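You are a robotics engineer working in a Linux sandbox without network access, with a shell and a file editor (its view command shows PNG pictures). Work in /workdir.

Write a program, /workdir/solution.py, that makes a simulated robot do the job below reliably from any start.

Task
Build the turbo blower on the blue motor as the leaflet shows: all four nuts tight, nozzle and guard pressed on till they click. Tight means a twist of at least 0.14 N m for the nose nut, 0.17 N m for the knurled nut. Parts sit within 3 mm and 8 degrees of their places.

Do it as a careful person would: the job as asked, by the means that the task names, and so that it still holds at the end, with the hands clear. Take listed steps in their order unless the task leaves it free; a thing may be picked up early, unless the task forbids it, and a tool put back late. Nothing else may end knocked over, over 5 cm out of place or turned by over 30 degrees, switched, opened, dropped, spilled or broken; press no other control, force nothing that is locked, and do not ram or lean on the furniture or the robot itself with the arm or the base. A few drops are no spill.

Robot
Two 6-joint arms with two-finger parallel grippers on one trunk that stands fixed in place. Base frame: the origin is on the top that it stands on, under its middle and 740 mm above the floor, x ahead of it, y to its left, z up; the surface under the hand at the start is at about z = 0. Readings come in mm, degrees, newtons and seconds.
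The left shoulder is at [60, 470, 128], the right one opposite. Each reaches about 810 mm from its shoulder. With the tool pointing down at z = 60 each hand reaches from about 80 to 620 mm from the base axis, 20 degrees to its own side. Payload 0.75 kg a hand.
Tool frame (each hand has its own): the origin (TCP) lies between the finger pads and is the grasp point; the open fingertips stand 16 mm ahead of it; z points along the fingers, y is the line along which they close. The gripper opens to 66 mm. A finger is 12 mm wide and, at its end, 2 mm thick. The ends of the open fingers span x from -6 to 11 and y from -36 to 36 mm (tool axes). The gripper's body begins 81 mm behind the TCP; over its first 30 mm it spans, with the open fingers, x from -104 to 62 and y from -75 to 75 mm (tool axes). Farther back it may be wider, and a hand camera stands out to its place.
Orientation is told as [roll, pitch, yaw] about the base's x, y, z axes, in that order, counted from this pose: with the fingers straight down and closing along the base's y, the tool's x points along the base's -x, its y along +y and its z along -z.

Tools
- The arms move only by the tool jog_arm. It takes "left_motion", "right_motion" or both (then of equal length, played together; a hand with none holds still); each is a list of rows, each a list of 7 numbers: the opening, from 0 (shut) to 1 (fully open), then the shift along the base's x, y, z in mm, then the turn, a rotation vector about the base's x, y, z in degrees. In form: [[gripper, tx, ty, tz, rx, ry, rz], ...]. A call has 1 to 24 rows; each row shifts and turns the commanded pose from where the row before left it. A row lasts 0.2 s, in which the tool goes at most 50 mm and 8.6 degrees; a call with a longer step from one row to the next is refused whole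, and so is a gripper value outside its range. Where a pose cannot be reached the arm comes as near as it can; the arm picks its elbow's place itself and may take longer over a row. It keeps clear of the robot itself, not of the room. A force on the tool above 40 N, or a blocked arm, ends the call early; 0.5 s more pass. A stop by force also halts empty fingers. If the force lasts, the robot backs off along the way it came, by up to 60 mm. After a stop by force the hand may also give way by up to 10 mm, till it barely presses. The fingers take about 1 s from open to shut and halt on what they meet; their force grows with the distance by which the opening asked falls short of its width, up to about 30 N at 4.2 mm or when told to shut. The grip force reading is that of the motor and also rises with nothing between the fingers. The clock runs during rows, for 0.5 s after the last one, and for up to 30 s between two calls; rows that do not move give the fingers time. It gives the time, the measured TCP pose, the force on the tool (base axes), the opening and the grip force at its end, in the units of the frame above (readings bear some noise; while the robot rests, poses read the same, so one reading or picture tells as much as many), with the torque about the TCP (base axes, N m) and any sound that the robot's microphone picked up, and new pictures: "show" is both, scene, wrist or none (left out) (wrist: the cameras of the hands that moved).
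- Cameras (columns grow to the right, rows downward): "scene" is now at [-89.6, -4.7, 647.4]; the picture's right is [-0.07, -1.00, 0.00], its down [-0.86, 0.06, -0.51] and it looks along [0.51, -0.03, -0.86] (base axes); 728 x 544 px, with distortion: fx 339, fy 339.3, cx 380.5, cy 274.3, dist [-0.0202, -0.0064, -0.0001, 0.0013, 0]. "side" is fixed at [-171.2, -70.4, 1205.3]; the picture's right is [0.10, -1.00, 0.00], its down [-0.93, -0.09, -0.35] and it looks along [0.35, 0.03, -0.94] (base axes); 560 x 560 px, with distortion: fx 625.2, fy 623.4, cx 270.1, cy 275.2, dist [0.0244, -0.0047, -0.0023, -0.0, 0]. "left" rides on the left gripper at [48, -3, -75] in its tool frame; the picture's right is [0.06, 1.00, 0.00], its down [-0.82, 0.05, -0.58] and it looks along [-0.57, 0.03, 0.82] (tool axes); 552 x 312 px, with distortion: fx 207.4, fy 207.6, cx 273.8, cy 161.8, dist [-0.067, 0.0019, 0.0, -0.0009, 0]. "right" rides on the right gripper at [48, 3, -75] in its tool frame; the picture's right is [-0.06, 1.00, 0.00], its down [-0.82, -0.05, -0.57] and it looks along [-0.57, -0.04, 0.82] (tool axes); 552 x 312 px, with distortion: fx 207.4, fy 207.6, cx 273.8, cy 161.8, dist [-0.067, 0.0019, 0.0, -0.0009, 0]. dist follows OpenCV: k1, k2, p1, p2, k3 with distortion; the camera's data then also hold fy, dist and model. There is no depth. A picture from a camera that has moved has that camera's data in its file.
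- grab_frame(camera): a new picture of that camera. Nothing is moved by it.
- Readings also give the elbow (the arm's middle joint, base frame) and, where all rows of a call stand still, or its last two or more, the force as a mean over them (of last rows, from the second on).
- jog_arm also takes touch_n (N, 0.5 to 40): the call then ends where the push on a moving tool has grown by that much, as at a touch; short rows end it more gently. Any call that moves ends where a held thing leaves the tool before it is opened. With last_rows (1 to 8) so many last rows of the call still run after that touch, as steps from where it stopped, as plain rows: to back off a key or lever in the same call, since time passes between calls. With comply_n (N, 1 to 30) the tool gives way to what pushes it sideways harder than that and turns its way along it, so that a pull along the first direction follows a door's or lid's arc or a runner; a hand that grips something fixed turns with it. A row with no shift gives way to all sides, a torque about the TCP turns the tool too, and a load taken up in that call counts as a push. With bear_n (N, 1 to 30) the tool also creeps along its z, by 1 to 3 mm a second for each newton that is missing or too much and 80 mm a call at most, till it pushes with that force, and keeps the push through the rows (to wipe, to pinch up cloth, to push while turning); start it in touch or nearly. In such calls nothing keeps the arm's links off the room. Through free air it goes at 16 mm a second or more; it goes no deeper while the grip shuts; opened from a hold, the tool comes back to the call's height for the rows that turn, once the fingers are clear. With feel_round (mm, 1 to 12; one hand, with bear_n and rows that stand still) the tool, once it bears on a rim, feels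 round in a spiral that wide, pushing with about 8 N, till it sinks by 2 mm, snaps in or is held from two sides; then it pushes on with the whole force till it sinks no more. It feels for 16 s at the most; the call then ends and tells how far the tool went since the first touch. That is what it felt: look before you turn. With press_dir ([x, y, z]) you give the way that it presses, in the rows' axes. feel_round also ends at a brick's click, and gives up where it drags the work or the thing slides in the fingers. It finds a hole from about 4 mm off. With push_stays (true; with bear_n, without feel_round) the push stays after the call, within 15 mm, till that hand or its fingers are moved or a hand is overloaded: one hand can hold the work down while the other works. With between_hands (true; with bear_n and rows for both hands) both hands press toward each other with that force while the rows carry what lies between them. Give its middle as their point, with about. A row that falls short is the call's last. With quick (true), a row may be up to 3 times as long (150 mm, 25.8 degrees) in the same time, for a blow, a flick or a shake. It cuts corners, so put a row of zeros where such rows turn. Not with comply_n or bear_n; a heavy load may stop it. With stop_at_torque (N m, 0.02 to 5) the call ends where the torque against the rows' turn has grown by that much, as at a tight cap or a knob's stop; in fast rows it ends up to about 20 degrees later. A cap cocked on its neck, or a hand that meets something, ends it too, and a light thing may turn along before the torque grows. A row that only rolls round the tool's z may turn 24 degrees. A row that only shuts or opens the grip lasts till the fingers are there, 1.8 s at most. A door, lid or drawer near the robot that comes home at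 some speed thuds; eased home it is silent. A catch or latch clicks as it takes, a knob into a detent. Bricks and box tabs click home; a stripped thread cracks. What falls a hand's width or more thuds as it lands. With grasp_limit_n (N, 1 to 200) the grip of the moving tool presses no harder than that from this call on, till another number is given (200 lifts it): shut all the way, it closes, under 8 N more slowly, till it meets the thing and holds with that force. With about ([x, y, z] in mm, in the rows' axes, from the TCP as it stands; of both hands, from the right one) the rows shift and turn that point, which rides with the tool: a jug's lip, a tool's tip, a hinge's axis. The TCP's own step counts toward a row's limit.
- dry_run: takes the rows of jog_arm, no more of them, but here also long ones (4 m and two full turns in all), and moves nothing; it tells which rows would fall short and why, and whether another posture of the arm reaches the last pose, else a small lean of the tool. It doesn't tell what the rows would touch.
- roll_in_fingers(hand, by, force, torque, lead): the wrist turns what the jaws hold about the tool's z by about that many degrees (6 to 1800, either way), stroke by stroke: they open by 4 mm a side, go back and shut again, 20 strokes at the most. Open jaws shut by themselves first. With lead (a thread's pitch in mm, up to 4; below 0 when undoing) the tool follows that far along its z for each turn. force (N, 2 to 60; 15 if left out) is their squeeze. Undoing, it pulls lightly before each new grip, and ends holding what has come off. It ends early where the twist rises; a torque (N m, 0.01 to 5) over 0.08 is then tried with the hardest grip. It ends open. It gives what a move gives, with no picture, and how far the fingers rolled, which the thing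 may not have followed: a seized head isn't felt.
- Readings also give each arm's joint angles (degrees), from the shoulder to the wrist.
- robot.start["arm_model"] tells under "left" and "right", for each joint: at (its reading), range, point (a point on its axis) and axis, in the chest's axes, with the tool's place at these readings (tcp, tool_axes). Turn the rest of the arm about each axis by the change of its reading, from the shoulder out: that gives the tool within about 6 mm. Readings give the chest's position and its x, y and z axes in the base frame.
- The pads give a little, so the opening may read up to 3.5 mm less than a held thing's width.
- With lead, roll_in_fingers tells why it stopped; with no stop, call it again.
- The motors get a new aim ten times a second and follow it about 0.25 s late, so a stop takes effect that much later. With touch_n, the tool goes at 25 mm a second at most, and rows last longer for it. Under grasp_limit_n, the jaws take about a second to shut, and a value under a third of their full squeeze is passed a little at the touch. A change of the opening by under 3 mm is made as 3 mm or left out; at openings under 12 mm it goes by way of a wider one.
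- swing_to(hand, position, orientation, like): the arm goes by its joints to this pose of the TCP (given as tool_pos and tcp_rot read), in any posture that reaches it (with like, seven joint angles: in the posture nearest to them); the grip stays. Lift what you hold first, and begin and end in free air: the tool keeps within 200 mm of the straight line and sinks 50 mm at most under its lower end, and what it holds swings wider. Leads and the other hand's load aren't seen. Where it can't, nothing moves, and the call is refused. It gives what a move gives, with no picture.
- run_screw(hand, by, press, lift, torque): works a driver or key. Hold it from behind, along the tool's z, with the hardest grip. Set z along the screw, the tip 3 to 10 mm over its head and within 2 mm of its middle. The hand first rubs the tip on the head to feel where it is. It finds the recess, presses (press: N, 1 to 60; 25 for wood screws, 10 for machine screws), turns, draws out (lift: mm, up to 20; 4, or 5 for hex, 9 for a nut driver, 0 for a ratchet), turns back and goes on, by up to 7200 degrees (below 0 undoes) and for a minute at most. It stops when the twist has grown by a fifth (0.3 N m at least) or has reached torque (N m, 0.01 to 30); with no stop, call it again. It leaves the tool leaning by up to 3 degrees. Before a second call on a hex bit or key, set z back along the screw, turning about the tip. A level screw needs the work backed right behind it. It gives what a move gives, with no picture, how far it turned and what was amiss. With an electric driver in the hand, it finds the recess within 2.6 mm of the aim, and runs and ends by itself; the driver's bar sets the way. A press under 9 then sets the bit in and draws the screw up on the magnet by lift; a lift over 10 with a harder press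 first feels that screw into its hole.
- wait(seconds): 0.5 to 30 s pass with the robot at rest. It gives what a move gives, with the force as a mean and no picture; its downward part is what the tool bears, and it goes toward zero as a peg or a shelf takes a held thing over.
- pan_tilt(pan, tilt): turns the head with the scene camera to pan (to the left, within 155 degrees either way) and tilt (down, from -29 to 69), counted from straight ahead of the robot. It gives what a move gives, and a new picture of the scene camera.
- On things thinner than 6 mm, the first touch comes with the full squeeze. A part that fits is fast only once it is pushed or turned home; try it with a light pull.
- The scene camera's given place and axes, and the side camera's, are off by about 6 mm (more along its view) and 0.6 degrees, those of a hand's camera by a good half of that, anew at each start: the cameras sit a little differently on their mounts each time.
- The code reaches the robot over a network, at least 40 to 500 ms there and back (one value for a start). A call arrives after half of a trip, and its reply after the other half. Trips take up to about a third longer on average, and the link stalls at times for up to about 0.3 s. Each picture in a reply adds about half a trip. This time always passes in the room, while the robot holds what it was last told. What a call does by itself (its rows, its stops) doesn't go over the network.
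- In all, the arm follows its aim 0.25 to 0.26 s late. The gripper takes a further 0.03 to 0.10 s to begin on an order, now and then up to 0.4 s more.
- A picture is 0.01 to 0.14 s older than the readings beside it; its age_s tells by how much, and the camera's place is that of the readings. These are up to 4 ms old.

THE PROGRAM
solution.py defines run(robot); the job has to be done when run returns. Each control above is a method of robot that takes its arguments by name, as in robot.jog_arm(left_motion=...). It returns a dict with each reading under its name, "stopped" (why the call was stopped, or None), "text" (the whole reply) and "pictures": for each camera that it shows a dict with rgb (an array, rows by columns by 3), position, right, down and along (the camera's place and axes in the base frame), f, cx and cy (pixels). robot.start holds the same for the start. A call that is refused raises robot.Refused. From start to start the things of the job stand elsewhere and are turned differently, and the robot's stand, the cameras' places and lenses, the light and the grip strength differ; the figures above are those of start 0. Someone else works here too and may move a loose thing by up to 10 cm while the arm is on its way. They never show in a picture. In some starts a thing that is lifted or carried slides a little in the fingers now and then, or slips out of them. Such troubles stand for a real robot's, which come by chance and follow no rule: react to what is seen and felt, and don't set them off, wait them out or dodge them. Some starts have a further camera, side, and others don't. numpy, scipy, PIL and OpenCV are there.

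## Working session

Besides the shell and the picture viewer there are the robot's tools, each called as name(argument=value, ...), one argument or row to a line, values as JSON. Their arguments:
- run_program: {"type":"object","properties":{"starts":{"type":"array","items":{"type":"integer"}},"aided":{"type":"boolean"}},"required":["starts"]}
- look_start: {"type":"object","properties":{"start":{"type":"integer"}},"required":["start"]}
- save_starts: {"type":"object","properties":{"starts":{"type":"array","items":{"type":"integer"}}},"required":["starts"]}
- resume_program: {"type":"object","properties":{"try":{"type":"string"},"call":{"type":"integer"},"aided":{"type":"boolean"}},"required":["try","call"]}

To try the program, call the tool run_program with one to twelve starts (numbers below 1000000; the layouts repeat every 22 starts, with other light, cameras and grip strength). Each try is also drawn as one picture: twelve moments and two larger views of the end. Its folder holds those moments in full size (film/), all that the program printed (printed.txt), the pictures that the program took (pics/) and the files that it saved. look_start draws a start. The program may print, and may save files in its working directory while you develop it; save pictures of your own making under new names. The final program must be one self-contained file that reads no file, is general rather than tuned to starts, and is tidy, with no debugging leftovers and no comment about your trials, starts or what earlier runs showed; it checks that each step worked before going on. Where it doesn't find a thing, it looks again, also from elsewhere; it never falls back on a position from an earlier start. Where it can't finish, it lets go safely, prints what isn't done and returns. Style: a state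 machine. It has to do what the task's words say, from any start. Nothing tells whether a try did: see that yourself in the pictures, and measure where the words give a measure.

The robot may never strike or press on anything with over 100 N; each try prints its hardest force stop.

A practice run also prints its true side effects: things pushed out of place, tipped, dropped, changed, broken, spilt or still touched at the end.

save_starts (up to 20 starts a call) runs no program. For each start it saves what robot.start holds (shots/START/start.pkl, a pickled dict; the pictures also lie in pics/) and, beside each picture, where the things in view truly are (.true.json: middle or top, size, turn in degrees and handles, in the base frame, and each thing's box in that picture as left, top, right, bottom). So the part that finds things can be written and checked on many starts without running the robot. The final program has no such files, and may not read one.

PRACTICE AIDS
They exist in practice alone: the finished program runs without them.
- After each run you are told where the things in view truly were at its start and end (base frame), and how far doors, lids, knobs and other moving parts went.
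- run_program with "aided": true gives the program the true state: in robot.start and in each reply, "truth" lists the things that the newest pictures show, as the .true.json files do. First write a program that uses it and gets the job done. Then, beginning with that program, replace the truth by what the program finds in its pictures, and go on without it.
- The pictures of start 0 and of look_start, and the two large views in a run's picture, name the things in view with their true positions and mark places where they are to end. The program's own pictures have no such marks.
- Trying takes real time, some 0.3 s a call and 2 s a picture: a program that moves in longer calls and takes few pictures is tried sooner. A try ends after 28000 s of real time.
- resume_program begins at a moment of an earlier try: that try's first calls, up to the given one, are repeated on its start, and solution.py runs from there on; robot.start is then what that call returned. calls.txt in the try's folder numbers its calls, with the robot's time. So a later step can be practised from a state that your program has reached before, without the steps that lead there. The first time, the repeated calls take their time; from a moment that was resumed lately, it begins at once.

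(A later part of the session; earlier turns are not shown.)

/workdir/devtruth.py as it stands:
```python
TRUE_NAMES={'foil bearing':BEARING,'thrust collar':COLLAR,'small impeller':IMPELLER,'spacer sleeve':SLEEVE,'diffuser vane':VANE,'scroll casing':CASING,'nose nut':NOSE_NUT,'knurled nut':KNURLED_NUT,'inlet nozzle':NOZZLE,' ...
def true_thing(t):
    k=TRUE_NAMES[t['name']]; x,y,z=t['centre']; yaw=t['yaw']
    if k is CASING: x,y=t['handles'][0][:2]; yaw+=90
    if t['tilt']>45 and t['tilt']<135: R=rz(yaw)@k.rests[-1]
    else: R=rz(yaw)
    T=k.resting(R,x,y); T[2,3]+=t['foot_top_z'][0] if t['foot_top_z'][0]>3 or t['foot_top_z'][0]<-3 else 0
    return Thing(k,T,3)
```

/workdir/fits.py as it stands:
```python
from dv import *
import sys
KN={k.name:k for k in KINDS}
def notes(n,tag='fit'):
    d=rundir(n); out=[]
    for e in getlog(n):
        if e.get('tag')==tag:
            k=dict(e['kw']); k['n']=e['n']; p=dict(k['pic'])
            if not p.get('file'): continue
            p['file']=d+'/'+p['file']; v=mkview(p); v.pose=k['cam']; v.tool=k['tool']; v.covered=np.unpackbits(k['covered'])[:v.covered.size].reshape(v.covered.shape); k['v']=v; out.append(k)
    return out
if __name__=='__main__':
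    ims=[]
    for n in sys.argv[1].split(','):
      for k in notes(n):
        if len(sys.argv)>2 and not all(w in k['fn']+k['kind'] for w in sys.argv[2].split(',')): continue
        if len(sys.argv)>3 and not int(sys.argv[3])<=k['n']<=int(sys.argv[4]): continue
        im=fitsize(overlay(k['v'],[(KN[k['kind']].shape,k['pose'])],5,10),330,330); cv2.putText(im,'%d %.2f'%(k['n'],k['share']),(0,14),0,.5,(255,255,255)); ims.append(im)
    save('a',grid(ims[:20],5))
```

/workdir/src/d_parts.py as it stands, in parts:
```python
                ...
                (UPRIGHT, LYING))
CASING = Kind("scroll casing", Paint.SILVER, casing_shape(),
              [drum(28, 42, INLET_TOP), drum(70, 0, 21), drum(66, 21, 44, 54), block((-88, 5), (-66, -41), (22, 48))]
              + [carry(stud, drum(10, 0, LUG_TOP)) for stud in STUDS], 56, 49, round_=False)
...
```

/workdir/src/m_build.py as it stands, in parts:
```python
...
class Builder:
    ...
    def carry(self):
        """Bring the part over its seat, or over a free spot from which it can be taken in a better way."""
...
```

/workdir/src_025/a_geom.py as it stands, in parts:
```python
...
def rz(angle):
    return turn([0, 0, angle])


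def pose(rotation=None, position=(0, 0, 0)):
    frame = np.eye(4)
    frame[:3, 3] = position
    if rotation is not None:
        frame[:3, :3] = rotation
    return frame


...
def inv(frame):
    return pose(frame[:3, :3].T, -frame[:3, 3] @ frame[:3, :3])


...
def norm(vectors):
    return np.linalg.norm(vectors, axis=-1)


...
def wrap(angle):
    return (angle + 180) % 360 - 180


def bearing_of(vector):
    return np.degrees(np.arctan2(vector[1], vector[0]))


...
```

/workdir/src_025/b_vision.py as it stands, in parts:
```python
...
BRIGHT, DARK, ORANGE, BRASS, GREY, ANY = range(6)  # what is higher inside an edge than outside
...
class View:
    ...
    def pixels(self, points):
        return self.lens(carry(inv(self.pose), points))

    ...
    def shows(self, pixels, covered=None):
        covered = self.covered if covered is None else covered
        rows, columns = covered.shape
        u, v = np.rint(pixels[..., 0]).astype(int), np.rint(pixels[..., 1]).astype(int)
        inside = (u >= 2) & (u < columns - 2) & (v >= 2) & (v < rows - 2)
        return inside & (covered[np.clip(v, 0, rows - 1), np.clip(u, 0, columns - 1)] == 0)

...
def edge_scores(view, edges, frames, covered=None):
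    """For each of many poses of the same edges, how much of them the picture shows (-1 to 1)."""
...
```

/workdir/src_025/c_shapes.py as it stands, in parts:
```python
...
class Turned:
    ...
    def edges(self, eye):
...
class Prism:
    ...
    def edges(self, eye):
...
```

```bash
cd /workdir && cat > t.py <<'E'
from fits import *
A=np.arange(-25,25.1,0.5); RZ=np.array([pose(rz(a)) for a in A])
for s in (0,2,3,4,7):
  for k in notes('25_%d'%s):
    if k['kind']!='scroll casing': continue
    v=k['v']; frame=k['pose']
    t=[x for x in k['truth'] if x['name']=='scroll casing']
    err=wrap(t[0]['yaw']+90-bearing_of(frame[:3,0])) if t else np.nan
    e=CASING.shape.edges(carry(inv(frame),v.pose[:3,3])); e=e[(norm(e.points[:,:2])>71)&(e.cue==DARK)]
    sc=edge_scores(v,e,frame@RZ); b=sc.argmax(); o=np.where(abs(A-A[b])>3,sc,-1)
    print(s,k['n'],k['fn'],'true %.1f scan %.1f score %.2f second %.2f at %.1f vis %d'%(err,A[b],sc[b],o.max(),A[o.argmax()],v.shows(v.pixels(carry(frame@RZ[b],e.points))).sum()))
E
python t.py
```

```text
0 516 examine true -10.4 scan -10.0 score 0.54 second 0.19 at -20.5 vis 11
0 517 sharpen true -2.3 scan -1.5 score 0.49 second 0.14 at 8.0 vis 10
0 522 in_hand true -8.3 scan 1.0 score 0.29 second 0.11 at 4.5 vis 14
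0 524 in_hand true -10.5 scan 0.0 score 0.12 second 0.03 at 22.0 vis 17
0 531 in_hand true -11.3 scan -0.5 score 0.11 second 0.07 at 17.5 vis 17
0 535 on_motor true -10.7 scan -9.0 score 0.64 second 0.17 at -12.5 vis 13
2 444 examine true 0.4 scan 0.0 score 1.00 second 0.24 at -9.5 vis 51
2 445 sharpen true 0.3 scan 0.0 score 1.00 second 0.24 at -9.5 vis 43
2 450 in_hand true 0.2 scan 0.0 score 0.98 second 0.18 at -10.0 vis 42
2 454 in_hand true -0.2 scan 0.0 score 0.98 second 0.17 at -10.0 vis 42
2 459 in_hand true -0.4 scan 0.0 score 0.99 second 0.16 at -10.0 vis 42
2 463 on_motor true 0.1 scan -1.5 score 0.30 second 0.24 at -10.0 vis 51
3 463 examine true 0.2 scan 0.0 score 1.00 second 0.19 at 10.0 vis 51
3 464 examine true 0.2 scan -0.5 score 1.00 second 0.22 at 10.0 vis 49
3 465 sharpen true 0.2 scan 0.0 score 1.00 second 0.26 at 10.0 vis 48
3 470 in_hand true 1.0 scan -0.5 score 0.86 second 0.20 at 3.0 vis 20
3 472 in_hand true 0.1 scan 0.0 score 1.00 second 0.20 at 10.0 vis 21
3 479 in_hand true 0.4 scan 0.0 score 0.99 second 0.20 at 10.0 vis 20
3 483 on_motor true 0.5 scan 2.0 score 0.46 second 0.27 at -1.5 vis 34
4 572 examine true 0.1 scan -0.5 score 1.00 second 0.28 at 3.0 vis 45
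4 573 sharpen true 0.1 scan 0.0 score 1.00 second 0.21 at -10.0 vis 51
4 582 in_hand true 0.2 scan 0.0 score 0.99 second 0.20 at -10.0 vis 51
4 584 in_hand true -0.2 scan 0.0 score 1.00 second 0.15 at -19.5 vis 51
4 592 in_hand true 0.3 scan 0.0 score 1.00 second 0.18 at 10.0 vis 51
4 596 on_motor true 0.1 scan -1.5 score 0.25 second 0.21 at 10.0 vis 51
7 424 examine true 0.5 scan -0.5 score 1.00 second 0.23 at 3.0 vis 24
7 425 sharpen true 0.5 scan -0.5 score 0.83 second 0.25 at 3.0 vis 17
7 429 in_hand true 0.5 scan 0.0 score 0.83 second 0.24 at 3.5 vis 17
7 431 in_hand true 0.1 scan -0.5 score 0.83 second 0.27 at 3.0 vis 17
7 439 examine true 0.4 scan -0.5 score 1.00 second 0.32 at 9.5 vis 42
7 440 sharpen true 0.4 scan 0.0 score 0.89 second 0.29 at 10.0 vis 30
7 445 in_hand true 0.6 scan 0.0 score 0.85 second 0.18 at 10.0 vis 17
7 447 in_hand true 0.6 scan 0.0 score 0.84 second 0.32 at 10.0 vis 17
7 451 in_hand true 0.8 scan 0.0 score 0.86 second 0.29 at 10.0 vis 17
7 455 on_motor true 0.4 scan 1.5 score 0.33 second 0.22 at -2.0 vis 34
```

```bash
cd /workdir && wc -l src/* && cat build.py && cat src/a_geom.py src/e_arm.py
```

```text
    98 src/a_geom.py
   217 src/b_vision.py
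   108 src/c_shapes.py
   112 src/d_parts.py
   242 src/e_arm.py
   160 src/f_room.py
   132 src/g_cal.py
   233 src/h_plan.py
   225 src/j_find.py
    67 src/k_look.py
   465 src/m_build.py
  2059 total
import sys,glob,json,os
# usage: build.py final | build.py [k=v ...]
src='\n\n'.join(open(f).read().strip('\n')+'\n' for f in sorted(glob.glob('/workdir/src/*.py')))
if sys.argv[1:]==['final']: open('/workdir/solution.py','w').write(src); sys.exit()
cfg={}
for a in sys.argv[1:]:
    k,v=a.split('=',1); cfg[k]=int(v) if v.lstrip('-').isdigit() else v
if 'from' in cfg:
    from u import rundir
    n,call=cfg['from'].split(':'); d=rundir(n); f=sorted(glob.glob(d+'/ck_%04d_*.pkl'%int(call)),key=os.path.getmtime)[0 if cfg.get('first',1) else -1]; cfg['ckpt']=f; cfg['call']=int(call); print(f)
parts=[src]+[open('/workdir/'+f).read() for f in('devlog.py','devtruth.py')]+['CFG=%r\n'%cfg,open('/workdir/'+cfg.get('exp','devexp')+'.py').read(),open('/workdir/devtail.py').read()]
open('/workdir/solution.py','w').write('\n'.join(parts)); compile('\n'.join(parts),'solution.py','exec')
import collections
import contextlib
import copy
import enum
import itertools

import cv2
import numpy as np
from scipy.spatial.transform import Rotation


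# ---------------------------------------------------------------- geometry (mm and degrees)

UP = np.array([0.0, 0.0, 1.0])
DOWN = np.diag([-1.0, 1.0, -1.0])  # the tool's axes with the fingers straight down


def turn(vector):
    return cv2.Rodrigues(np.radians(np.asarray(vector, float)))[0]


def turn_vector(rotation):
    return np.degrees(Rotation.from_matrix(rotation[:3, :3]).as_rotvec())


def rx(angle):
    return turn([angle, 0, 0])


def ry(angle):
    return turn([0, angle, 0])


def rz(angle):
    return turn([0, 0, angle])


def pose(rotation=None, position=(0, 0, 0)):
    frame = np.eye(4)
    frame[:3, 3] = position
    if rotation is not None:
        frame[:3, :3] = rotation
    return frame


def shift(x=0.0, y=0.0, z=0.0):
    return pose(None, (x, y, z))


def twist(six):
    return pose(turn(six[3:]), six[:3])


def untwist(frame):
    return np.r_[frame[:3, 3], turn_vector(frame)]


def inv(frame):
    return pose(frame[:3, :3].T, -frame[:3, 3] @ frame[:3, :3])


def carry(frame, points):
    return np.asarray(points, float) @ frame[:3, :3].T + frame[:3, 3]


def norm(vectors):
    return np.linalg.norm(vectors, axis=-1)


def unit(vectors):
    return vectors / np.maximum(norm(vectors), 1e-9)[..., None]


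def wrap(angle):
    return (angle + 180) % 360 - 180


def bearing_of(vector):
    return np.degrees(np.arctan2(vector[1], vector[0]))


def angle_between(a, b):
    return np.degrees(np.arccos(np.clip(unit(a) @ unit(b), -1, 1)))


def spokes(angles):
    angles = np.radians(angles)
    return np.stack([np.cos(angles), np.sin(angles), np.zeros_like(angles)], -1)


def least_squares(residuals, start, rounds=4, step=1e-3):
    """Gauss-Newton on residuals that are already scaled by their deviations."""
    x = np.array(start, float)
    for _ in range(rounds):
        r = residuals(x)
        slope = np.array([residuals(x + step * e) - r for e in np.eye(len(x))]).T / step
        x -= np.linalg.lstsq(slope, r, rcond=None)[0]
    return x
# ---------------------------------------------------------------- an arm

SHOULDERS = {"left": np.array([60.0, 470.0, 128.0]), "right": np.array([60.0, -470.0, 128.0])}
MIRROR = {"left": np.array([-1, 1, 1, -1, 1, -1]), "right": np.ones(6)}
UPPER_ARM, FOREARM, HAND = np.array([60.0, 0.0, 300.0]), 300.0, 199.7
JOINT_LOW, JOINT_HIGH = np.array([-120, -85, 25, -120, 15, -166]), np.array([120, 66, 166, 120, 117, 166])
FRICTION = np.array([0.15, 1.12, 0.35, 0.12, 0.2, 0.18])  # degrees by which each joint trails its aim
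TURNAROUND = np.array([0.05, 0.1, 0.15, 0.1, 0.1, 0.1])  # travel over which that allowance changes sides
SAG = np.array([0, 2.45, 0.9, 0, 0, 0])  # degrees for each metre of lever
FULL_OPENING = 66.0
FINGERTIPS = np.array([3, 0, 14.0])  # in the tool's frame
FINGER_LINES = np.array([(8.51, 0.11, 16), (-1.64, -0.08, 16), (-18.31, 4.56, -30), (13.21, 13.67, -10.32)])


def about(axis, angles):
    return Rotation.from_rotvec(np.multiply.outer(angles, np.eye(3)[axis]), degrees=True).as_matrix()


def chain(side, joints):
    """The elbow, the wrist and the tool's pose at these joint angles (one set or many)."""
    q = np.moveaxis(joints * MIRROR[side], -1, 0)
    upper = about(2, q[0]) @ about(1, q[1])
    fore = upper @ about(1, q[2])
    tool = np.zeros((*fore.shape[:-2], 4, 4))
    tool[..., :3, :3] = fore @ about(2, q[3]) @ about(1, q[4]) @ about(2, q[5])
    elbow = SHOULDERS[side] + upper @ UPPER_ARM
    wrist = elbow + FOREARM * fore[..., 2]
    tool[..., :3, 3], tool[..., 3, 3] = wrist + HAND * tool[..., :3, 2], 1
    return elbow, wrist, tool


def forward(side, joints):
    return chain(side, joints)[2]


def inverse(side, tool):
    """Joint angles with the elbow up; for a pose that is too far, those of the stretched arm."""
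    wrist = tool[..., :3, 3] - HAND * tool[..., :3, 2] - SHOULDERS[side]
    upper, crank = norm(UPPER_ARM), np.arctan2(UPPER_ARM[0], UPPER_ARM[2])
    bend = np.arccos(np.clip((norm(wrist) ** 2 - upper ** 2 - FOREARM ** 2) / (2 * upper * FOREARM), -1, 1))
    waist = np.degrees(np.arctan2(wrist[..., 1], wrist[..., 0]))
    shoulder = np.degrees(np.arctan2(norm(wrist[..., :2]), wrist[..., 2]) - crank
                          - np.arctan2(FOREARM * np.sin(bend), upper + FOREARM * np.cos(bend)))
    elbow = np.degrees(bend + crank)
    m = np.swapaxes(about(2, waist) @ about(1, shoulder + elbow), -1, -2) @ tool[..., :3, :3]
    hand = np.degrees([np.arctan2(m[..., 1, 2], m[..., 0, 2]), np.arccos(np.clip(m[..., 2, 2], -1, 1)),
                       np.arctan2(m[..., 2, 1], -m[..., 2, 0])])
    return np.stack([waist, shoulder, elbow, *hand], -1) * MIRROR[side]


def finger_edges(width):
    """The outline of both fingers as the hand's camera sees it, in the tool's frame."""
    parts = []
    for flip in (np.array([1, 1, 1]), np.array([1, -1, 1])):
        near, far, far_root, near_root = (FINGER_LINES + (0, width / 2, 0)) * flip
        parts += [Edges.line(far, far + 0.75 * (far_root - far), (-1, -1, 0) * flip, DARK, 1.5),
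                  Edges.line(near, near_root, flip, DARK, 1.8), Edges.line(near, far, (0, -1, 1) * flip, DARK, 2.0)]
    return Edges.join(parts)


def finger_hulls(width):
    near, far, far_root, near_root = FINGER_LINES + (0, width / 2, 0)
    corners = np.array([near, far, far + 1.9 * (far_root - far), near + 2.4 * (near_root - near),
                        (30, width / 2 + 28, -50), (-30, width / 2 + 28, -70)])
    return [corners, corners * (1, -1, 1)]


class Halted(Exception):
    """A move ended early."""


class Arm:
    """One arm. Poses are true ones: the readings, corrected by the joints' zero errors once those are known."""

    def __init__(self, robot, side):
        self.robot, self.side = robot, side
        self.offsets = np.zeros(6)
        self.lean, self.trim = np.zeros(6), np.zeros(6)
        self.snapped = False
        self.read(robot.start)
        self.nominal_mount = inv(self.reading) @ View(robot.start["pictures"][side]).pose
        self.mount = self.nominal_mount
        self.opening = FULL_OPENING
        self.squeeze = None
        self.aim, self.goal, self.aim_known = self.reading, self.joints, False
        self.first_view = self.view(robot.start)

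    def read(self, reply):
        roll, pitch, yaw = reply[self.side + "_tcp_rot"]
        self.reading = pose(rz(yaw) @ ry(pitch) @ rx(roll) @ DOWN, reply[self.side + "_tool_pos"])
        self.joints = inverse(self.side, self.reading)
        self.width = reply[self.side + "_gripper_width"]
        self.reply = reply
        self.snapped |= "snap" in str(reply.get("heard")) or "click" in str(reply.get("heard"))

    @property
    def tool(self):
        return self.tool_at(self.joints)

    @property
    def aimed(self):
        """The pose that the arm was last sent to."""
        return self.tool_at(self.goal - self.trim)

    @property
    def hulls(self):
        elbow, wrist, tool = chain(self.side, self.joints + self.offsets)
        cube = block(*[(-42, 42)] * 3)
        hand = carry(tool, np.concatenate([block((-20, 20), (-50, 50), (20,)), block((-115, 65), (-82, 82), (-70, -135))]))
        return [np.concatenate(ends) for ends in ((cube + SHOULDERS[self.side], cube + elbow), (cube + elbow, cube + wrist),
                                                  (cube + wrist, hand))]

    def tool_at(self, joints):
        return forward(self.side, joints + self.offsets)

    def solve(self, tools):
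        return inverse(self.side, tools) - self.offsets

    def strain(self, tools):
        """How awkward each pose is for the arm: 0 for an easy one, infinite for one that it cannot take."""
        joints = self.solve(tools)
        room = np.minimum(joints - JOINT_LOW, JOINT_HIGH - joints)
        room[..., 2] = np.minimum(room[..., 2], joints[..., 2] + self.offsets[2] - JOINT_LOW[2])
        near_limit = np.clip(1 - room / (10, 8, 22, 40, 12, 16), 0, 1)
        return np.where((room > 0).all(-1), near_limit ** 2 @ (1, 1, 2, 1, 1, 1), np.inf)

    def aim_for(self, joints):
        """The pose to command so that the soft joints come to rest at these angles, coming from the last goal."""
        self.lean = np.clip(self.lean + (joints - self.goal) / TURNAROUND, -1, 1)
        self.goal = joints
        elbow, _, tool = chain(self.side, joints)
        reach = [norm((point - SHOULDERS[self.side])[:2]) for point in (tool[:3, 3], elbow)]
        levers = np.array([0, reach[0], reach[0] - np.sign(joints[1] + 11.3) * reach[1], 0, 0, 0]) / 1000
        return forward(self.side, joints + FRICTION * self.lean - SAG * levers)

    def row(self, step=np.zeros(6)):
        return [float(np.clip((self.opening + 0.8) / 67.3, 0, 1)) if 0 < self.opening < 65 else float(self.opening > 0),
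                *map(float, step)]

    def send(self, rows, look=False, **options):
        """Play rows; if they end early or the robot moves the aim itself, start afresh from the measured pose."""
        if self.squeeze:
            options["grasp_limit_n"], self.squeeze = self.squeeze, None
        while rows:
            now, rows = rows[:24], rows[24:]
            self.read(self.robot.jog_arm(**{self.side + "_motion": now}, **options,
                                         show="wrist" if look and not rows else "none"))
            reason = self.reply["stopped"] or ("out of reach" if "out of reach" in self.reply["text"] else None)
            if reason or "bear_n" in options:
                self.forget_aim()
            if reason and "feel_round" not in options:
                raise Halted(reason)
        return self.view(self.reply) if look else None

    def forget_aim(self):
        self.aim, self.goal, self.aim_known = self.reading, self.joints, False
        self.lean, self.trim = np.zeros(6), np.zeros(6)

    def fix_aim(self):
        """In free air, give the arm an absolute aim, so that it is known again."""
        self.aim = self.aim_for(self.joints)
        yaw, pitch, roll = Rotation.from_matrix(self.aim[:3, :3] @ DOWN).as_euler("ZYX", degrees=True)
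        self.read(self.robot.swing_to(hand=self.side, position=self.aim[:3, 3].tolist(),
                                      orientation=[float(roll), float(pitch), float(yaw)],
                                      like=list(self.reply[self.side + "_joint angles"])))
        self.aim_known = True

    def follow(self, path, rest=1, openings=None, **options):
        """Go through these joint angles, one to a row."""
        rows = []
        for joints, self.opening in zip(path, [self.opening] * len(path) if openings is None else openings):
            aim = self.aim_for(joints)
            step = np.r_[aim[:3, 3] - self.aim[:3, 3], turn_vector(aim[:3, :3] @ self.aim[:3, :3].T)]
            count = int(max(norm(step[:3]) / 49, norm(step[3:]) / 8.5)) + 1
            rows += [self.row(step / count)] * count
            self.aim = aim
        return self.send(rows + [self.row()] * rest, **options)

    def slide(self, stops, pace=12.0, **options):
        """Go straight to a pose nearby, or through several, by pace mm a row, keeping the trim that settle has found."""
        tools = [self.aimed]
        for stop in np.reshape(stops, (-1, 4, 4)):
            start, step = tools[-1], untwist(inv(tools[-1]) @ stop)
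            count = int(max(norm(step[:3]) / pace, norm(step[3:]) / 5)) + 1
            tools += [start @ twist(step * (i + 1) / count) for i in range(count)]
        return self.follow(self.solve(np.array(tools[1:])) + self.trim, **options)

    def settle(self, tool, point, across, along=1.0, tries=6):
        """Nudge the arm till a point of the tool's frame is where that pose puts it, across and along the vertical."""
        for attempt in range(tries + 1):
            miss = carry(tool, point) - carry(self.tool, point)
            askew = norm(turn_vector(inv(self.tool) @ tool)) > 0.9
            if (norm(miss[:2]) < across and abs(miss[2]) < along and not askew) or attempt == tries:
                return miss
            if attempt and norm(miss) > 9:
                raise Halted("the %s arm does not come to its aim" % self.side)
            miss[2] *= abs(miss[2]) > 0.7 * along
            change = self.solve(tool if askew else shift(*miss) @ self.tool) - self.joints
            self.trim = self.trim + change
            self.follow([self.goal + change])

    def relax(self):
        """Aim at the place where the arm is, so that it does not creep on."""
        if self.lean[:5].any() or self.trim.any():
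            self.goal, self.lean, self.trim = self.joints, np.zeros(6), np.zeros(6)
            self.follow([self.joints], rest=0)

    def roll(self, angle, pace=23.0, **options):
        """Turn the last joint alone, about the tool's z."""
        count = int(abs(angle) / pace) + 1
        rows = [self.row(np.r_[0, 0, 0, self.aim[:3, 2] * angle / count])] * count
        self.aim = self.aim @ pose(rz(angle))
        self.goal = self.goal + np.eye(6)[5] * angle * MIRROR[self.side]
        return self.send(rows + [self.row()], **options)

    @property
    def rolled(self):
        return self.goal[5] * MIRROR[self.side][5]

    @property
    def twist(self):
        """The torque that works against a roll about the tool's z."""
        return float(-self.reading[:3, 2] @ self.reply[self.side + "_torque"])

    def grip(self, opening, squeeze=None, **options):
        if not self.aim_known:
            self.fix_aim()
        self.opening, self.squeeze = opening, squeeze
        return self.send([self.row()] * 3, **options)

    def view(self, reply):
        view = View(reply["pictures"][self.side])
        view.joints = inverse(self.side, view.pose @ inv(self.nominal_mount))
        view.tool = self.tool_at(view.joints)
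        view.pose = view.tool @ self.mount
        view.covered = view.cover([carry(view.tool, hull) for hull in finger_hulls(self.width)], 3)
        return view

    def look(self):
        return self.send([self.row()], look=True)
```

```bash
cd /workdir && cat src/m_build.py
```

```text
# ---------------------------------------------------------------- the job

State = enum.Enum("State", "SURVEY CALIBRATE NEXT SEARCH APPROACH GRASP CARRY SET_DOWN SLOT INSERT TIGHTEN PRESS RELEASE "
                           "CHECK RECOVER GIVE_UP FINISH DONE")
PARKED = {side: pose(DOWN, (290, shoulder[1], 290)) for side, shoulder in SHOULDERS.items()}
HEAD_POSES = ((0, 59), (15, 54), (-15, 54), (0, 66))
VANE_WAY = ([(11, 2.5, 8)], [(11, 2, 8, 0, 2), (11, 2, 8, 0, -2), (11, 2, 8)], [(-2, 0.5, 8)],
            [(-2, 0, 7, 4), (-2, 0, 7, -4), (-2, 0, 7)], [(-1, -2, 0)], [(-1, -2, 0, 3), (-1, -2, 0, -3), (0, -2, 0)])
STROKE_END, PITCH = 160.0, 1.1
MOST_SETBACKS, MOST_TURNS = 8, 90  # for one step: mishaps, and turns of the state machine


class Builder:
    """The state machine; each state is the method of its name and returns the next state."""

    def __init__(self, robot):
        self.robot = robot
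        self.arms = [Arm(robot, side) for side in SHOULDERS]
        self.room = Room()
        self.head_error = np.zeros(3)
        self.state = State.SURVEY
        self.steps, self.filled, self.refuted = list(STEPS), [], []
        self.arm = self.thing = self.choice = self.hold = None
        self.width = self.gripped = 0.0
        self.setbacks = self.turns = self.misses = 0
        self.trouble = self.lost_at = None
        self.calibrated = False

    def run(self):
        while self.state is not State.DONE:
            self.state = self.advance()

    def advance(self):
        self.turns += 1
        if self.turns == MOST_TURNS and self.steps:
            self.trouble = "it does not get on"
            return State.GIVE_UP
        try:
            return getattr(self, self.state.name.lower())()
        except (Halted, Blocked, self.robot.Refused) as trouble:
            self.setbacks += 1
            self.trouble = str(trouble)
            if self.state is State.FINISH:
                return State.FINISH if self.setbacks < MOST_SETBACKS + 4 else State.DONE
            if self.state is State.GIVE_UP:
                return State.FINISH
            return State.RECOVER if self.setbacks < MOST_SETBACKS and self.room.leaflet is not None else State.GIVE_UP

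    # ------------------------------------------------------------ what the states share

    @property
    def step(self):
        return self.steps[0]

    def planner(self, thing):
        seats = [seat for seat in self.step.seats if not any(seat is taken for taken in self.filled)]
        return Planner(self.arms, self.room, self.step, seats, thing)

    def go(self, arm, tool, opening=None, margin=22.0, look=False):
        """Bring a hand to a pose through free air, the other one out of its way first."""
        for other in self.arms:
            if other is not arm and tool is not PARKED[arm.side]:
                self.park(other)
        if not arm.aim_known:
            arm.fix_aim()
        load = self.thing if self.hold is not None and arm is self.arm else None
        opening = arm.opening if opening is None else opening
        solids, balls = self.room.solids(without=load), hand_balls(arm.width if load else min(arm.width, opening))
        if load:
            balls = np.concatenate([balls, load_balls(load.kind, self.hold)])
        path = route(arm, solids, arm.solve(tool), balls, margin, 18 if load and load.kind is CASING else 40)
        path = np.concatenate([[arm.goal - arm.trim] * (3 if opening < arm.opening - 9 else 1), path, path[-1:]])
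        room = gaps(solids, arm.tool_at(path), hand_balls(opening))
        cramped = np.logical_or.accumulate(room[::-1] < min(10, room[-1] - 1))[::-1]  # the fingers open after the last tight spot
        arm.trim = np.zeros(6)
        return arm.follow(path, openings=np.where(cramped, min(opening, arm.opening), opening), look=look)

    def park(self, arm):
        if remoteness(arm.tool, PARKED[arm.side]) > 60:
            self.go(arm, PARKED[arm.side], FULL_OPENING)

    def head_view(self):
        view = View(self.robot.grab_frame(camera="scene")["pictures"]["scene"])
        view.pose = shift(*self.head_error) @ view.pose
        view.covered = view.cover([hull for arm in self.arms for hull in arm.hulls])
        return view

    def candidates(self):
        """The loose things that are the next part, or else those that may turn out to be it."""
        kind = self.step.kind
        things = [thing for thing in self.room.loose if all(norm(thing.middle - spot) > 15 for spot in self.refuted)]
        return ([thing for thing in things if thing.kind is kind] or
                [thing for thing in things if thing.kind.paint is kind.paint is Paint.BRASS and thing.clarity < 1.2])

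    def height(self):
        """How far the held part is above its seat."""
        return (self.arm.tool @ self.hold)[2, 3] - self.choice.part[2, 3]

    def check_hold(self, view):
        """See how the part sits in the fingers now; return how far it has moved there."""
        if self.arm.width < 0.5 * self.gripped:
            raise Halted("the %s has left the fingers" % self.thing.kind.name)
        before, self.hold = self.hold, inv(view.tool) @ in_hand(view, self.thing.kind, self.hold).pose
        return remoteness(self.hold, before)

    # ------------------------------------------------------------ getting to know the bench

    def survey(self):
        """With the hands out of the picture, find the motor, the leaflet and the rack."""
        for arm in self.arms:
            arm.fix_aim()
            arm.follow(spaced(arm, [arm.joints, arm.solve(PARKED[arm.side])], 40)[1:], rest=2)
        for pan, tilt in HEAD_POSES:
            view = View(self.robot.pan_tilt(pan=pan, tilt=tilt)["pictures"]["scene"])
            plate = find_plate(view, shift(310, 0, PLATE_HEIGHT), 170)
            self.room.motor = shift(*view.on_level(view.pixels(plate.pose[:3, 3]), PLATE_HEIGHT)[0])
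            if plate.share > 0.7 and furnish(self.room, view):
                take_stock(self.room, view)
                return State.CALIBRATE
        self.room.leaflet = None
        raise Blocked("the motor, the rack or the leaflet is not in sight")

    def calibrate(self):
        """Look at the plate from many postures, which tells each arm's errors and shows what lies round the motor."""
        calibration, pictures = Calibration(self.arms, self.room), []
        for arm in self.arms:
            arm.offsets, arm.mount, views = np.zeros(6), arm.nominal_mount, []
            for tool in calibration.viewpoints(arm, 11):
                views.append(self.go(arm, tool, margin=40, look=True))
                pictures.append((arm, arm.reply))
                calibration.add_plate(arm, views[-1])
            calibration.add_fingers(arm, views)
            if calibration.count(arm) < 6:
                raise Blocked("the %s camera does not make out the motor" % arm.side)
        self.park(self.arms[-1])
        view = self.head_view()
        self.head_error = (self.room.motor - find_plate(view, self.room.motor, 24, (-10, 0, 10)).pose)[:3, 3]
        view.pose = shift(*self.head_error) @ view.pose
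        furnish(self.room, view)
        self.room.loose = []
        for view in [view] + [arm.view(reply) for arm, reply in pictures]:
            take_stock(self.room, view)
        self.calibrated = True
        return State.NEXT

    def next(self):
        if not self.steps:
            return State.FINISH
        take_stock(self.room, self.head_view())
        things = self.candidates()
        if not things:
            return State.SEARCH
        self.thing = min(things, key=lambda thing: self.planner(thing).take().cost + 2 * (thing.clarity < 0.25))
        return State.APPROACH

    def search(self):
        """Look for the next part from the head, then with the hands' cameras, first where the head cannot see."""
        for arm in self.arms:
            self.park(arm)
        view = self.head_view()
        take_stock(self.room, view)
        places = grid_of(600, 20) + (0, 0, 10)
        places = places[(places[:, 0] > -60) & (distances(self.room.solids(), places).min(1) > 4)]
        worths = np.where(sight_gaps(self.room.solids(), places, view.pose[:3, 3]) < 8, 30.0, 1.0)
        if self.lost_at is not None:
            worths *= 1 + 30 * np.exp(-(norm((places - self.lost_at)[:, :2]) / 130) ** 2)
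        for _ in range(14):
            if self.candidates():
                return State.NEXT
            spot = lookout(self.arms, self.room, places, worths, (150, 250))
            view = self.go(spot.arm, spot.tool, FULL_OPENING, look=True)
            take_stock(self.room, view)
            if self.lost_at is not None:
                take_stock(self.room, view, PLATE_HEIGHT)
            clear = sight_gaps(self.room.solids(), places, view.pose[:3, 3]) > 5
            worths[clear & view.shows(view.pixels(places)) & (np.abs(view.scale(places) - 2.6) < 2)] *= 0.03
        self.refuted = []
        self.setbacks += 2
        raise Blocked("the %s is not to be found" % self.step.kind.name)

    # ------------------------------------------------------------ taking a part

    def inspect(self, view):
        """Tell from a close picture what the chosen thing is and just how it lies."""
        thing = self.thing
        paint = take_stock(self.room, view, thing.level)
        if not view.shows(view.pixels(thing.middle)):
            return False
        kind, fit = examine(view, paint, thing, view.covered if thing.level else view.cover(self.room.screens()))
        if fit.share < 0.42 or fit.seen < 0.45:
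            return False
        thing.kind, thing.pose, thing.clarity = kind, fit.pose, max(view.scale(thing.middle), 1.2)
        if thing not in self.room.loose:
            self.room.loose.append(thing)
        return True

    def approach(self):
        """Bring a hand before the part and look at it; plan anew if it lies otherwise than was thought."""
        thing = self.thing
        choice = self.planner(thing).take()
        seen = False
        if choice.arm:
            self.arm = choice.arm
            seen = self.inspect(self.go(choice.arm, choice.tool @ shift(z=-BACK_OFF), opening_for(choice.width), look=True))
        if not seen and thing in self.room.loose:
            points = np.concatenate(thing.hulls)
            spot = lookout([choice.arm] if choice.arm else self.arms, self.room, points, np.ones(len(points)),
                           np.array([100, 150]) + 1.5 * thing.kind.radius, thing)
            seen = self.inspect(self.go(spot.arm, spot.tool, FULL_OPENING, look=True))
            if not seen and thing in self.room.loose:
                self.room.loose.remove(thing)
                self.refuted.append(thing.middle)
        if not seen or thing.kind is not self.step.kind:
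            return State.NEXT
        self.choice = self.planner(thing).take()
        if not self.choice.arm:
            raise Blocked("the %s cannot be gripped where it lies" % thing.kind.name)
        if choice.arm is not self.choice.arm or remoteness(self.choice.tool, choice.tool) > 16:
            return State.APPROACH
        outside = self.choice.tool @ shift(z=-BACK_OFF)
        if remoteness(outside, self.arm.aimed) > 16 or self.arm.opening != opening_for(self.choice.width):
            self.go(self.arm, outside, opening_for(self.choice.width))
        return State.GRASP

    def grasp(self):
        arm, choice, thing, kind = self.arm, self.choice, self.thing, self.thing.kind
        thing.failed_grips.append(choice.tool)
        near = shift(z=-(kind.height - kind.tips + 6))
        view = arm.slide(choice.tool @ near, look=True, rest=2)
        fit = sharpen(view, kind, choice.part, 2, view.covered if thing.level else view.cover(self.room.screens()))
        if fit.seen > 0.45 and fit.share < 0.25:
            raise Halted("the %s is no longer there" % kind.name)
        if fit.seen > 0.6 and fit.share > 0.5:
            change = shift(*(carry(fit.pose, kind.middle) - carry(choice.part, kind.middle)) * (1, 1, 0))
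            choice.tool, choice.part = change @ choice.tool, change @ choice.part
        arm.settle(choice.tool @ near, FINGERTIPS, 1.8, 4)
        squeeze = 14 if kind is BEARING else 200
        if kind is VANE and not thing.upright:
            arm.slide(shift(z=4) @ choice.tool, 6)
            arm.settle(shift(z=4) @ choice.tool, FINGERTIPS, 1.5, 2.5)
            touching, arm.opening, arm.squeeze = [arm.row()] * 5, 0, squeeze
            arm.send(touching + [arm.row()] * 3, bear_n=2, press_dir=[0, 0, -1])
        else:
            arm.slide(choice.tool, 6)
            arm.settle(choice.tool, FINGERTIPS, 1.5, 1.5, tries=3)
            arm.grip(0, squeeze)
        if abs(arm.width - choice.width + 1) > 4:
            raise Halted("the fingers have not closed on the %s" % kind.name)
        self.hold, self.width, self.gripped = inv(arm.tool) @ choice.part, choice.width, arm.width
        self.hold[1, 3] -= carry(self.hold, (kind.tips + 2) * UP)[1]
        lifted = shift(z=5) @ arm.aimed
        arm.slide(lifted, 3, rest=0)
        view = arm.slide(lifted @ shift(z=5 - BACK_OFF), 8, look=True)
        if remoteness(self.hold, squared(kind, self.hold)) > 4:
            self.hold = max(self.hold, squared(kind, self.hold), key=lambda hold: in_hand(view, kind, hold).share)
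        self.check_hold(view)
        thing.level, thing.failed_grips, self.misses = 0.0, [], 0
        return State.CARRY

    def carry(self):
        """Bring the part over its seat, or over a free spot from which it can be taken in a better way."""
        choice = self.planner(self.thing).put(self.arm, self.hold, self.width, self.misses < 2)
        if not choice.arm:
            raise Blocked("there is no place for the %s" % self.thing.kind.name)
        self.choice = choice
        outside = shift(z=18) @ choice.part if choice.seat is None else choice.part @ self.step.lead_in
        if self.check_hold(self.go(self.arm, shift(z=7) @ outside @ inv(self.hold), look=True)) > 6:
            return State.CARRY
        choice.tool = choice.part @ inv(self.hold)
        return State.SET_DOWN if choice.seat is None else State.SLOT if self.thing.kind is VANE else State.INSERT

    def set_down(self):
        arm, choice = self.arm, self.choice
        foot = self.hold[:3, 3]
        arm.slide(shift(z=4) @ choice.tool, 8)
        arm.settle(shift(z=4) @ choice.tool, foot, 2.0, 1.0)
        arm.slide(shift(z=-2) @ choice.tool, 2)
        arm.grip(opening_for(self.width))
        self.thing.pose = shift(*(carry(arm.tool, foot) - choice.part[:3, 3]) * (1, 1, 0)) @ choice.part
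        self.thing.moves += 1
        self.hold = None
        arm.slide(arm.aimed @ shift(z=-BACK_OFF), 8)
        return State.APPROACH

    # ------------------------------------------------------------ fitting it

    def slot(self):
        """Dip a vane's thin end into its slot, slide it to the slot's end, and swing the thick end till it drops in."""
        arm, seat = self.arm, self.choice.part
        self.misses += 1
        for _ in range(2):
            lead_in = seat @ self.step.lead_in @ inv(self.hold)
            arm.slide(lead_in, 5)
            arm.settle(lead_in, carry(self.hold, (-15, 0, 0)), 0.9, 2.5)
            for stretch in VANE_WAY:
                arm.slide([seat @ tipped(*stop) @ inv(self.hold) for stop in stretch], 2.5)
            if self.height() < 2:
                return State.RELEASE
            beside = [(2, 12, 0), (2, 12, 0, 0, 7), (2, SLOT_DEPTH - 3, 0, 0, 7), (2, 14, 0, 0, 7)]  # levels it in the fingers
            self.check_hold(arm.slide([seat @ tipped(*stop) @ inv(self.hold) for stop in beside], 3, look=True))
        raise Halted("the vane does not go into its slot")

    def insert(self):
        arm, step, choice = self.arm, self.step, self.choice
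        lead_in = choice.part @ step.lead_in @ inv(self.hold)
        arm.snapped = False
        self.misses += 1
        arm.slide(lead_in, 5)
        arm.settle(lead_in, self.hold[:3, 3], 0.7, 3.5)
        self.lower(step.entry - 7, 2, step.entry - 2.5, look=True)
        if step.twist_needed:
            return State.TIGHTEN
        if step.clicks:
            return State.PRESS
        above_step = shift(z=SHAFT_STEP - choice.seat[2, 3] + 6) @ choice.tool
        if choice.seat[2, 3] < 0:
            arm.slide(above_step, 6)
            arm.settle(above_step, self.hold[:3, 3], 1.0, 5)
        self.lower(step.lowest - 3, 5, step.lowest + 2.5)
        return State.PRESS if step.lowest else State.RELEASE

    def lower(self, aim, pace, enough, look=False):
        """Lower the part toward a height over its seat; if it stays higher than enough, feel for the way in."""
        arm = self.arm
        view = arm.slide(shift(z=aim) @ self.choice.tool, pace, look=look)
        if view:
            self.check_hold(view)
        if self.height() > enough:
            self.check_hold(arm.send([arm.row()] * 3, look=True, bear_n=4, feel_round=3, press_dir=[0, 0, -1]))
            if self.height() > enough:
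                raise Halted("the %s does not go in" % self.thing.kind.name)
            self.choice.tool = shift(z=-self.height()) @ arm.tool

    def regrip(self, height):
        """Let go of a nut that is this high over its seat, wind the wrist back and take the nut again."""
        arm, kind = self.arm, self.thing.kind
        pads = np.array([1.0, 0, 14])
        arm.grip(kind.width + 9)
        arm.roll(-STROKE_END - arm.rolled)
        tool = pose(self.choice.tool[:3, :3])
        tool = tool @ pose(rz(bearing_of((inv(tool) @ arm.tool)[:, 0])))
        tool = shift(*carry(self.choice.part, (height + kind.tips + 2) * UP) - carry(tool, pads)) @ tool
        arm.settle(tool, pads, 1.6, 2.2, tries=4)
        arm.relax()
        arm.grip(0)
        if arm.width < 0.6 * kind.width:
            raise Halted("the %s is not on its thread" % kind.name)

    def tighten(self):
        """Run a nut down by long strokes of the wrist, then turn it by short ones till the fingers slip on it."""
        arm = self.arm
        height, seated, proofs = min(self.height(), self.step.entry), False, 0
        self.hold = None
        for _ in range(20):
            self.regrip(height)
            before = arm.rolled
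            try:
                if seated:
                    twists = []
                    for _ in range(3):
                        arm.roll(15, 8)
                        twists.append(arm.twist)
                    seated = np.median(twists) >= self.step.twist_needed
                    proofs += seated
                else:
                    arm.roll(STROKE_END - arm.rolled, stop_at_torque=0.1)
            except Halted as stop:
                seated = "torque" in str(stop)
            if proofs == 2:
                return State.RELEASE
            height = max(height - PITCH * (arm.rolled - before) / 360, 0)
        raise Halted("the %s does not get tight" % self.thing.kind.name)

    def press(self):
        """Push a part home: the guard by its knob, the nozzle with the fingers in its mouth, the bearing by its top."""
        arm, step, kind = self.arm, self.step, self.step.kind
        if kind is not GUARD and not arm.snapped:
            opening, depth = (40, 2) if kind is NOZZLE else (17, 0)
            lowest = min(block((-1.6, 8.5), (0,), (16,)), key=lambda corner: carry(arm.tool, corner)[2])
            tip = lowest if tilt_of(arm.tool) > 8 else np.array([3, 0, 16])
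            height = self.height()
            arm.grip(min(self.width + 8, FULL_OPENING))
            self.hold = None
            tool = pose(self.choice.tool[:3, :3])
            tool = shift(*carry(self.choice.part, (kind.height - depth) * UP) - carry(tool, tip)) @ tool
            arm.slide(shift(z=height + depth + 8) @ tool, 6)
            arm.grip(opening)
            arm.settle(shift(z=height + depth + 6) @ tool, tip, 1.5, 4)
            arm.slide(tool, 4)
        for force in (8, 14, 19, 23, 26, 28, 30, 30):
            if not arm.snapped:
                with contextlib.suppress(Halted):
                    arm.send([arm.row()] * 8, bear_n=force, press_dir=[0, 0, -1])
            if not step.clicks and (arm.tool - tool)[2, 3] < 2:
                break
        return State.RELEASE

    def release(self):
        arm, step = self.arm, self.step
        self.hold = None
        if arm.opening == 0:
            arm.grip(min(self.width + 8, FULL_OPENING))
        top = self.choice.part[2, 3] + max(step.kind.height, step.entry) + 14
        arm.slide(shift(z=max(top - carry(arm.aimed, FINGERTIPS)[2], 10)) @ arm.aimed, 8, rest=0)
        return State.CHECK

    def check(self):
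        """See that the part sits where it belongs."""
        step, thing, seat = self.step, self.thing, self.choice.part
        fit = on_motor(self.arm.look(), step.kind, seat)
        thing.pose = seat
        self.room.loose.remove(thing)
        self.room.built.append(thing)
        self.filled.append(self.choice.seat)
        self.steps.pop(0)
        self.setbacks = self.turns = 0
        self.refuted, self.lost_at, self.thing = [], None, None
        return State.NEXT

    # ------------------------------------------------------------ mishaps, and the end

    def recover(self):
        """Draw back from whatever went wrong, with the part if it is still in the fingers."""
        if not self.calibrated:
            return State.CALIBRATE
        arm = self.arm
        if arm is None or self.thing is None:
            return State.NEXT
        arm.fix_aim()
        if self.hold is not None:
            arm.grip(0)
            if arm.width < 0.5 * self.gripped:
                self.lost_at, self.hold = (arm.tool @ self.hold)[:3, 3], None
                self.room.loose.remove(self.thing)
        elif arm.opening == 0:
            arm.grip(opening_for(self.thing.kind.width))
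        tips = carry(arm.tool, FINGERTIPS)
        if norm((tips - self.room.motor[:3, 3])[:2]) < PLATE_RADIUS and tips[2] > PLATE_HEIGHT:
            clear = self.room.motor[2, 3] + self.step.seats[0][2, 3] + self.step.entry + self.step.kind.height + 12
            arm.slide(shift(z=max(clear - tips[2], 5)) @ arm.aimed, 5)
        elif tips[2] < 60:
            arm.slide(arm.aimed @ shift(z=-40), 6)
        return State.NEXT if self.hold is None else State.CARRY

    def give_up(self):
        """Put down what is held, and say what is left to do."""
        left = collections.Counter(step.kind.name for step in self.steps)
        print("Not finished (%s). Not fitted: %s." % (self.trouble, ", ".join("%d %s" % (n, name) for name, n in left.items())))
        self.steps, step = [], self.step
        if self.hold is not None:
            self.choice = Planner(self.arms, self.room, step, step.seats, self.thing).onto_bench(self.arm, self.hold, self.width)
            if self.choice.arm:
                self.go(self.arm, shift(z=25) @ self.choice.tool)
                self.set_down()
        return State.FINISH

    def finish(self):
        if self.room.leaflet is not None:
            for arm in self.arms:
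                self.park(arm)
        return State.DONE


def run(robot):
    Builder(robot).run()
```

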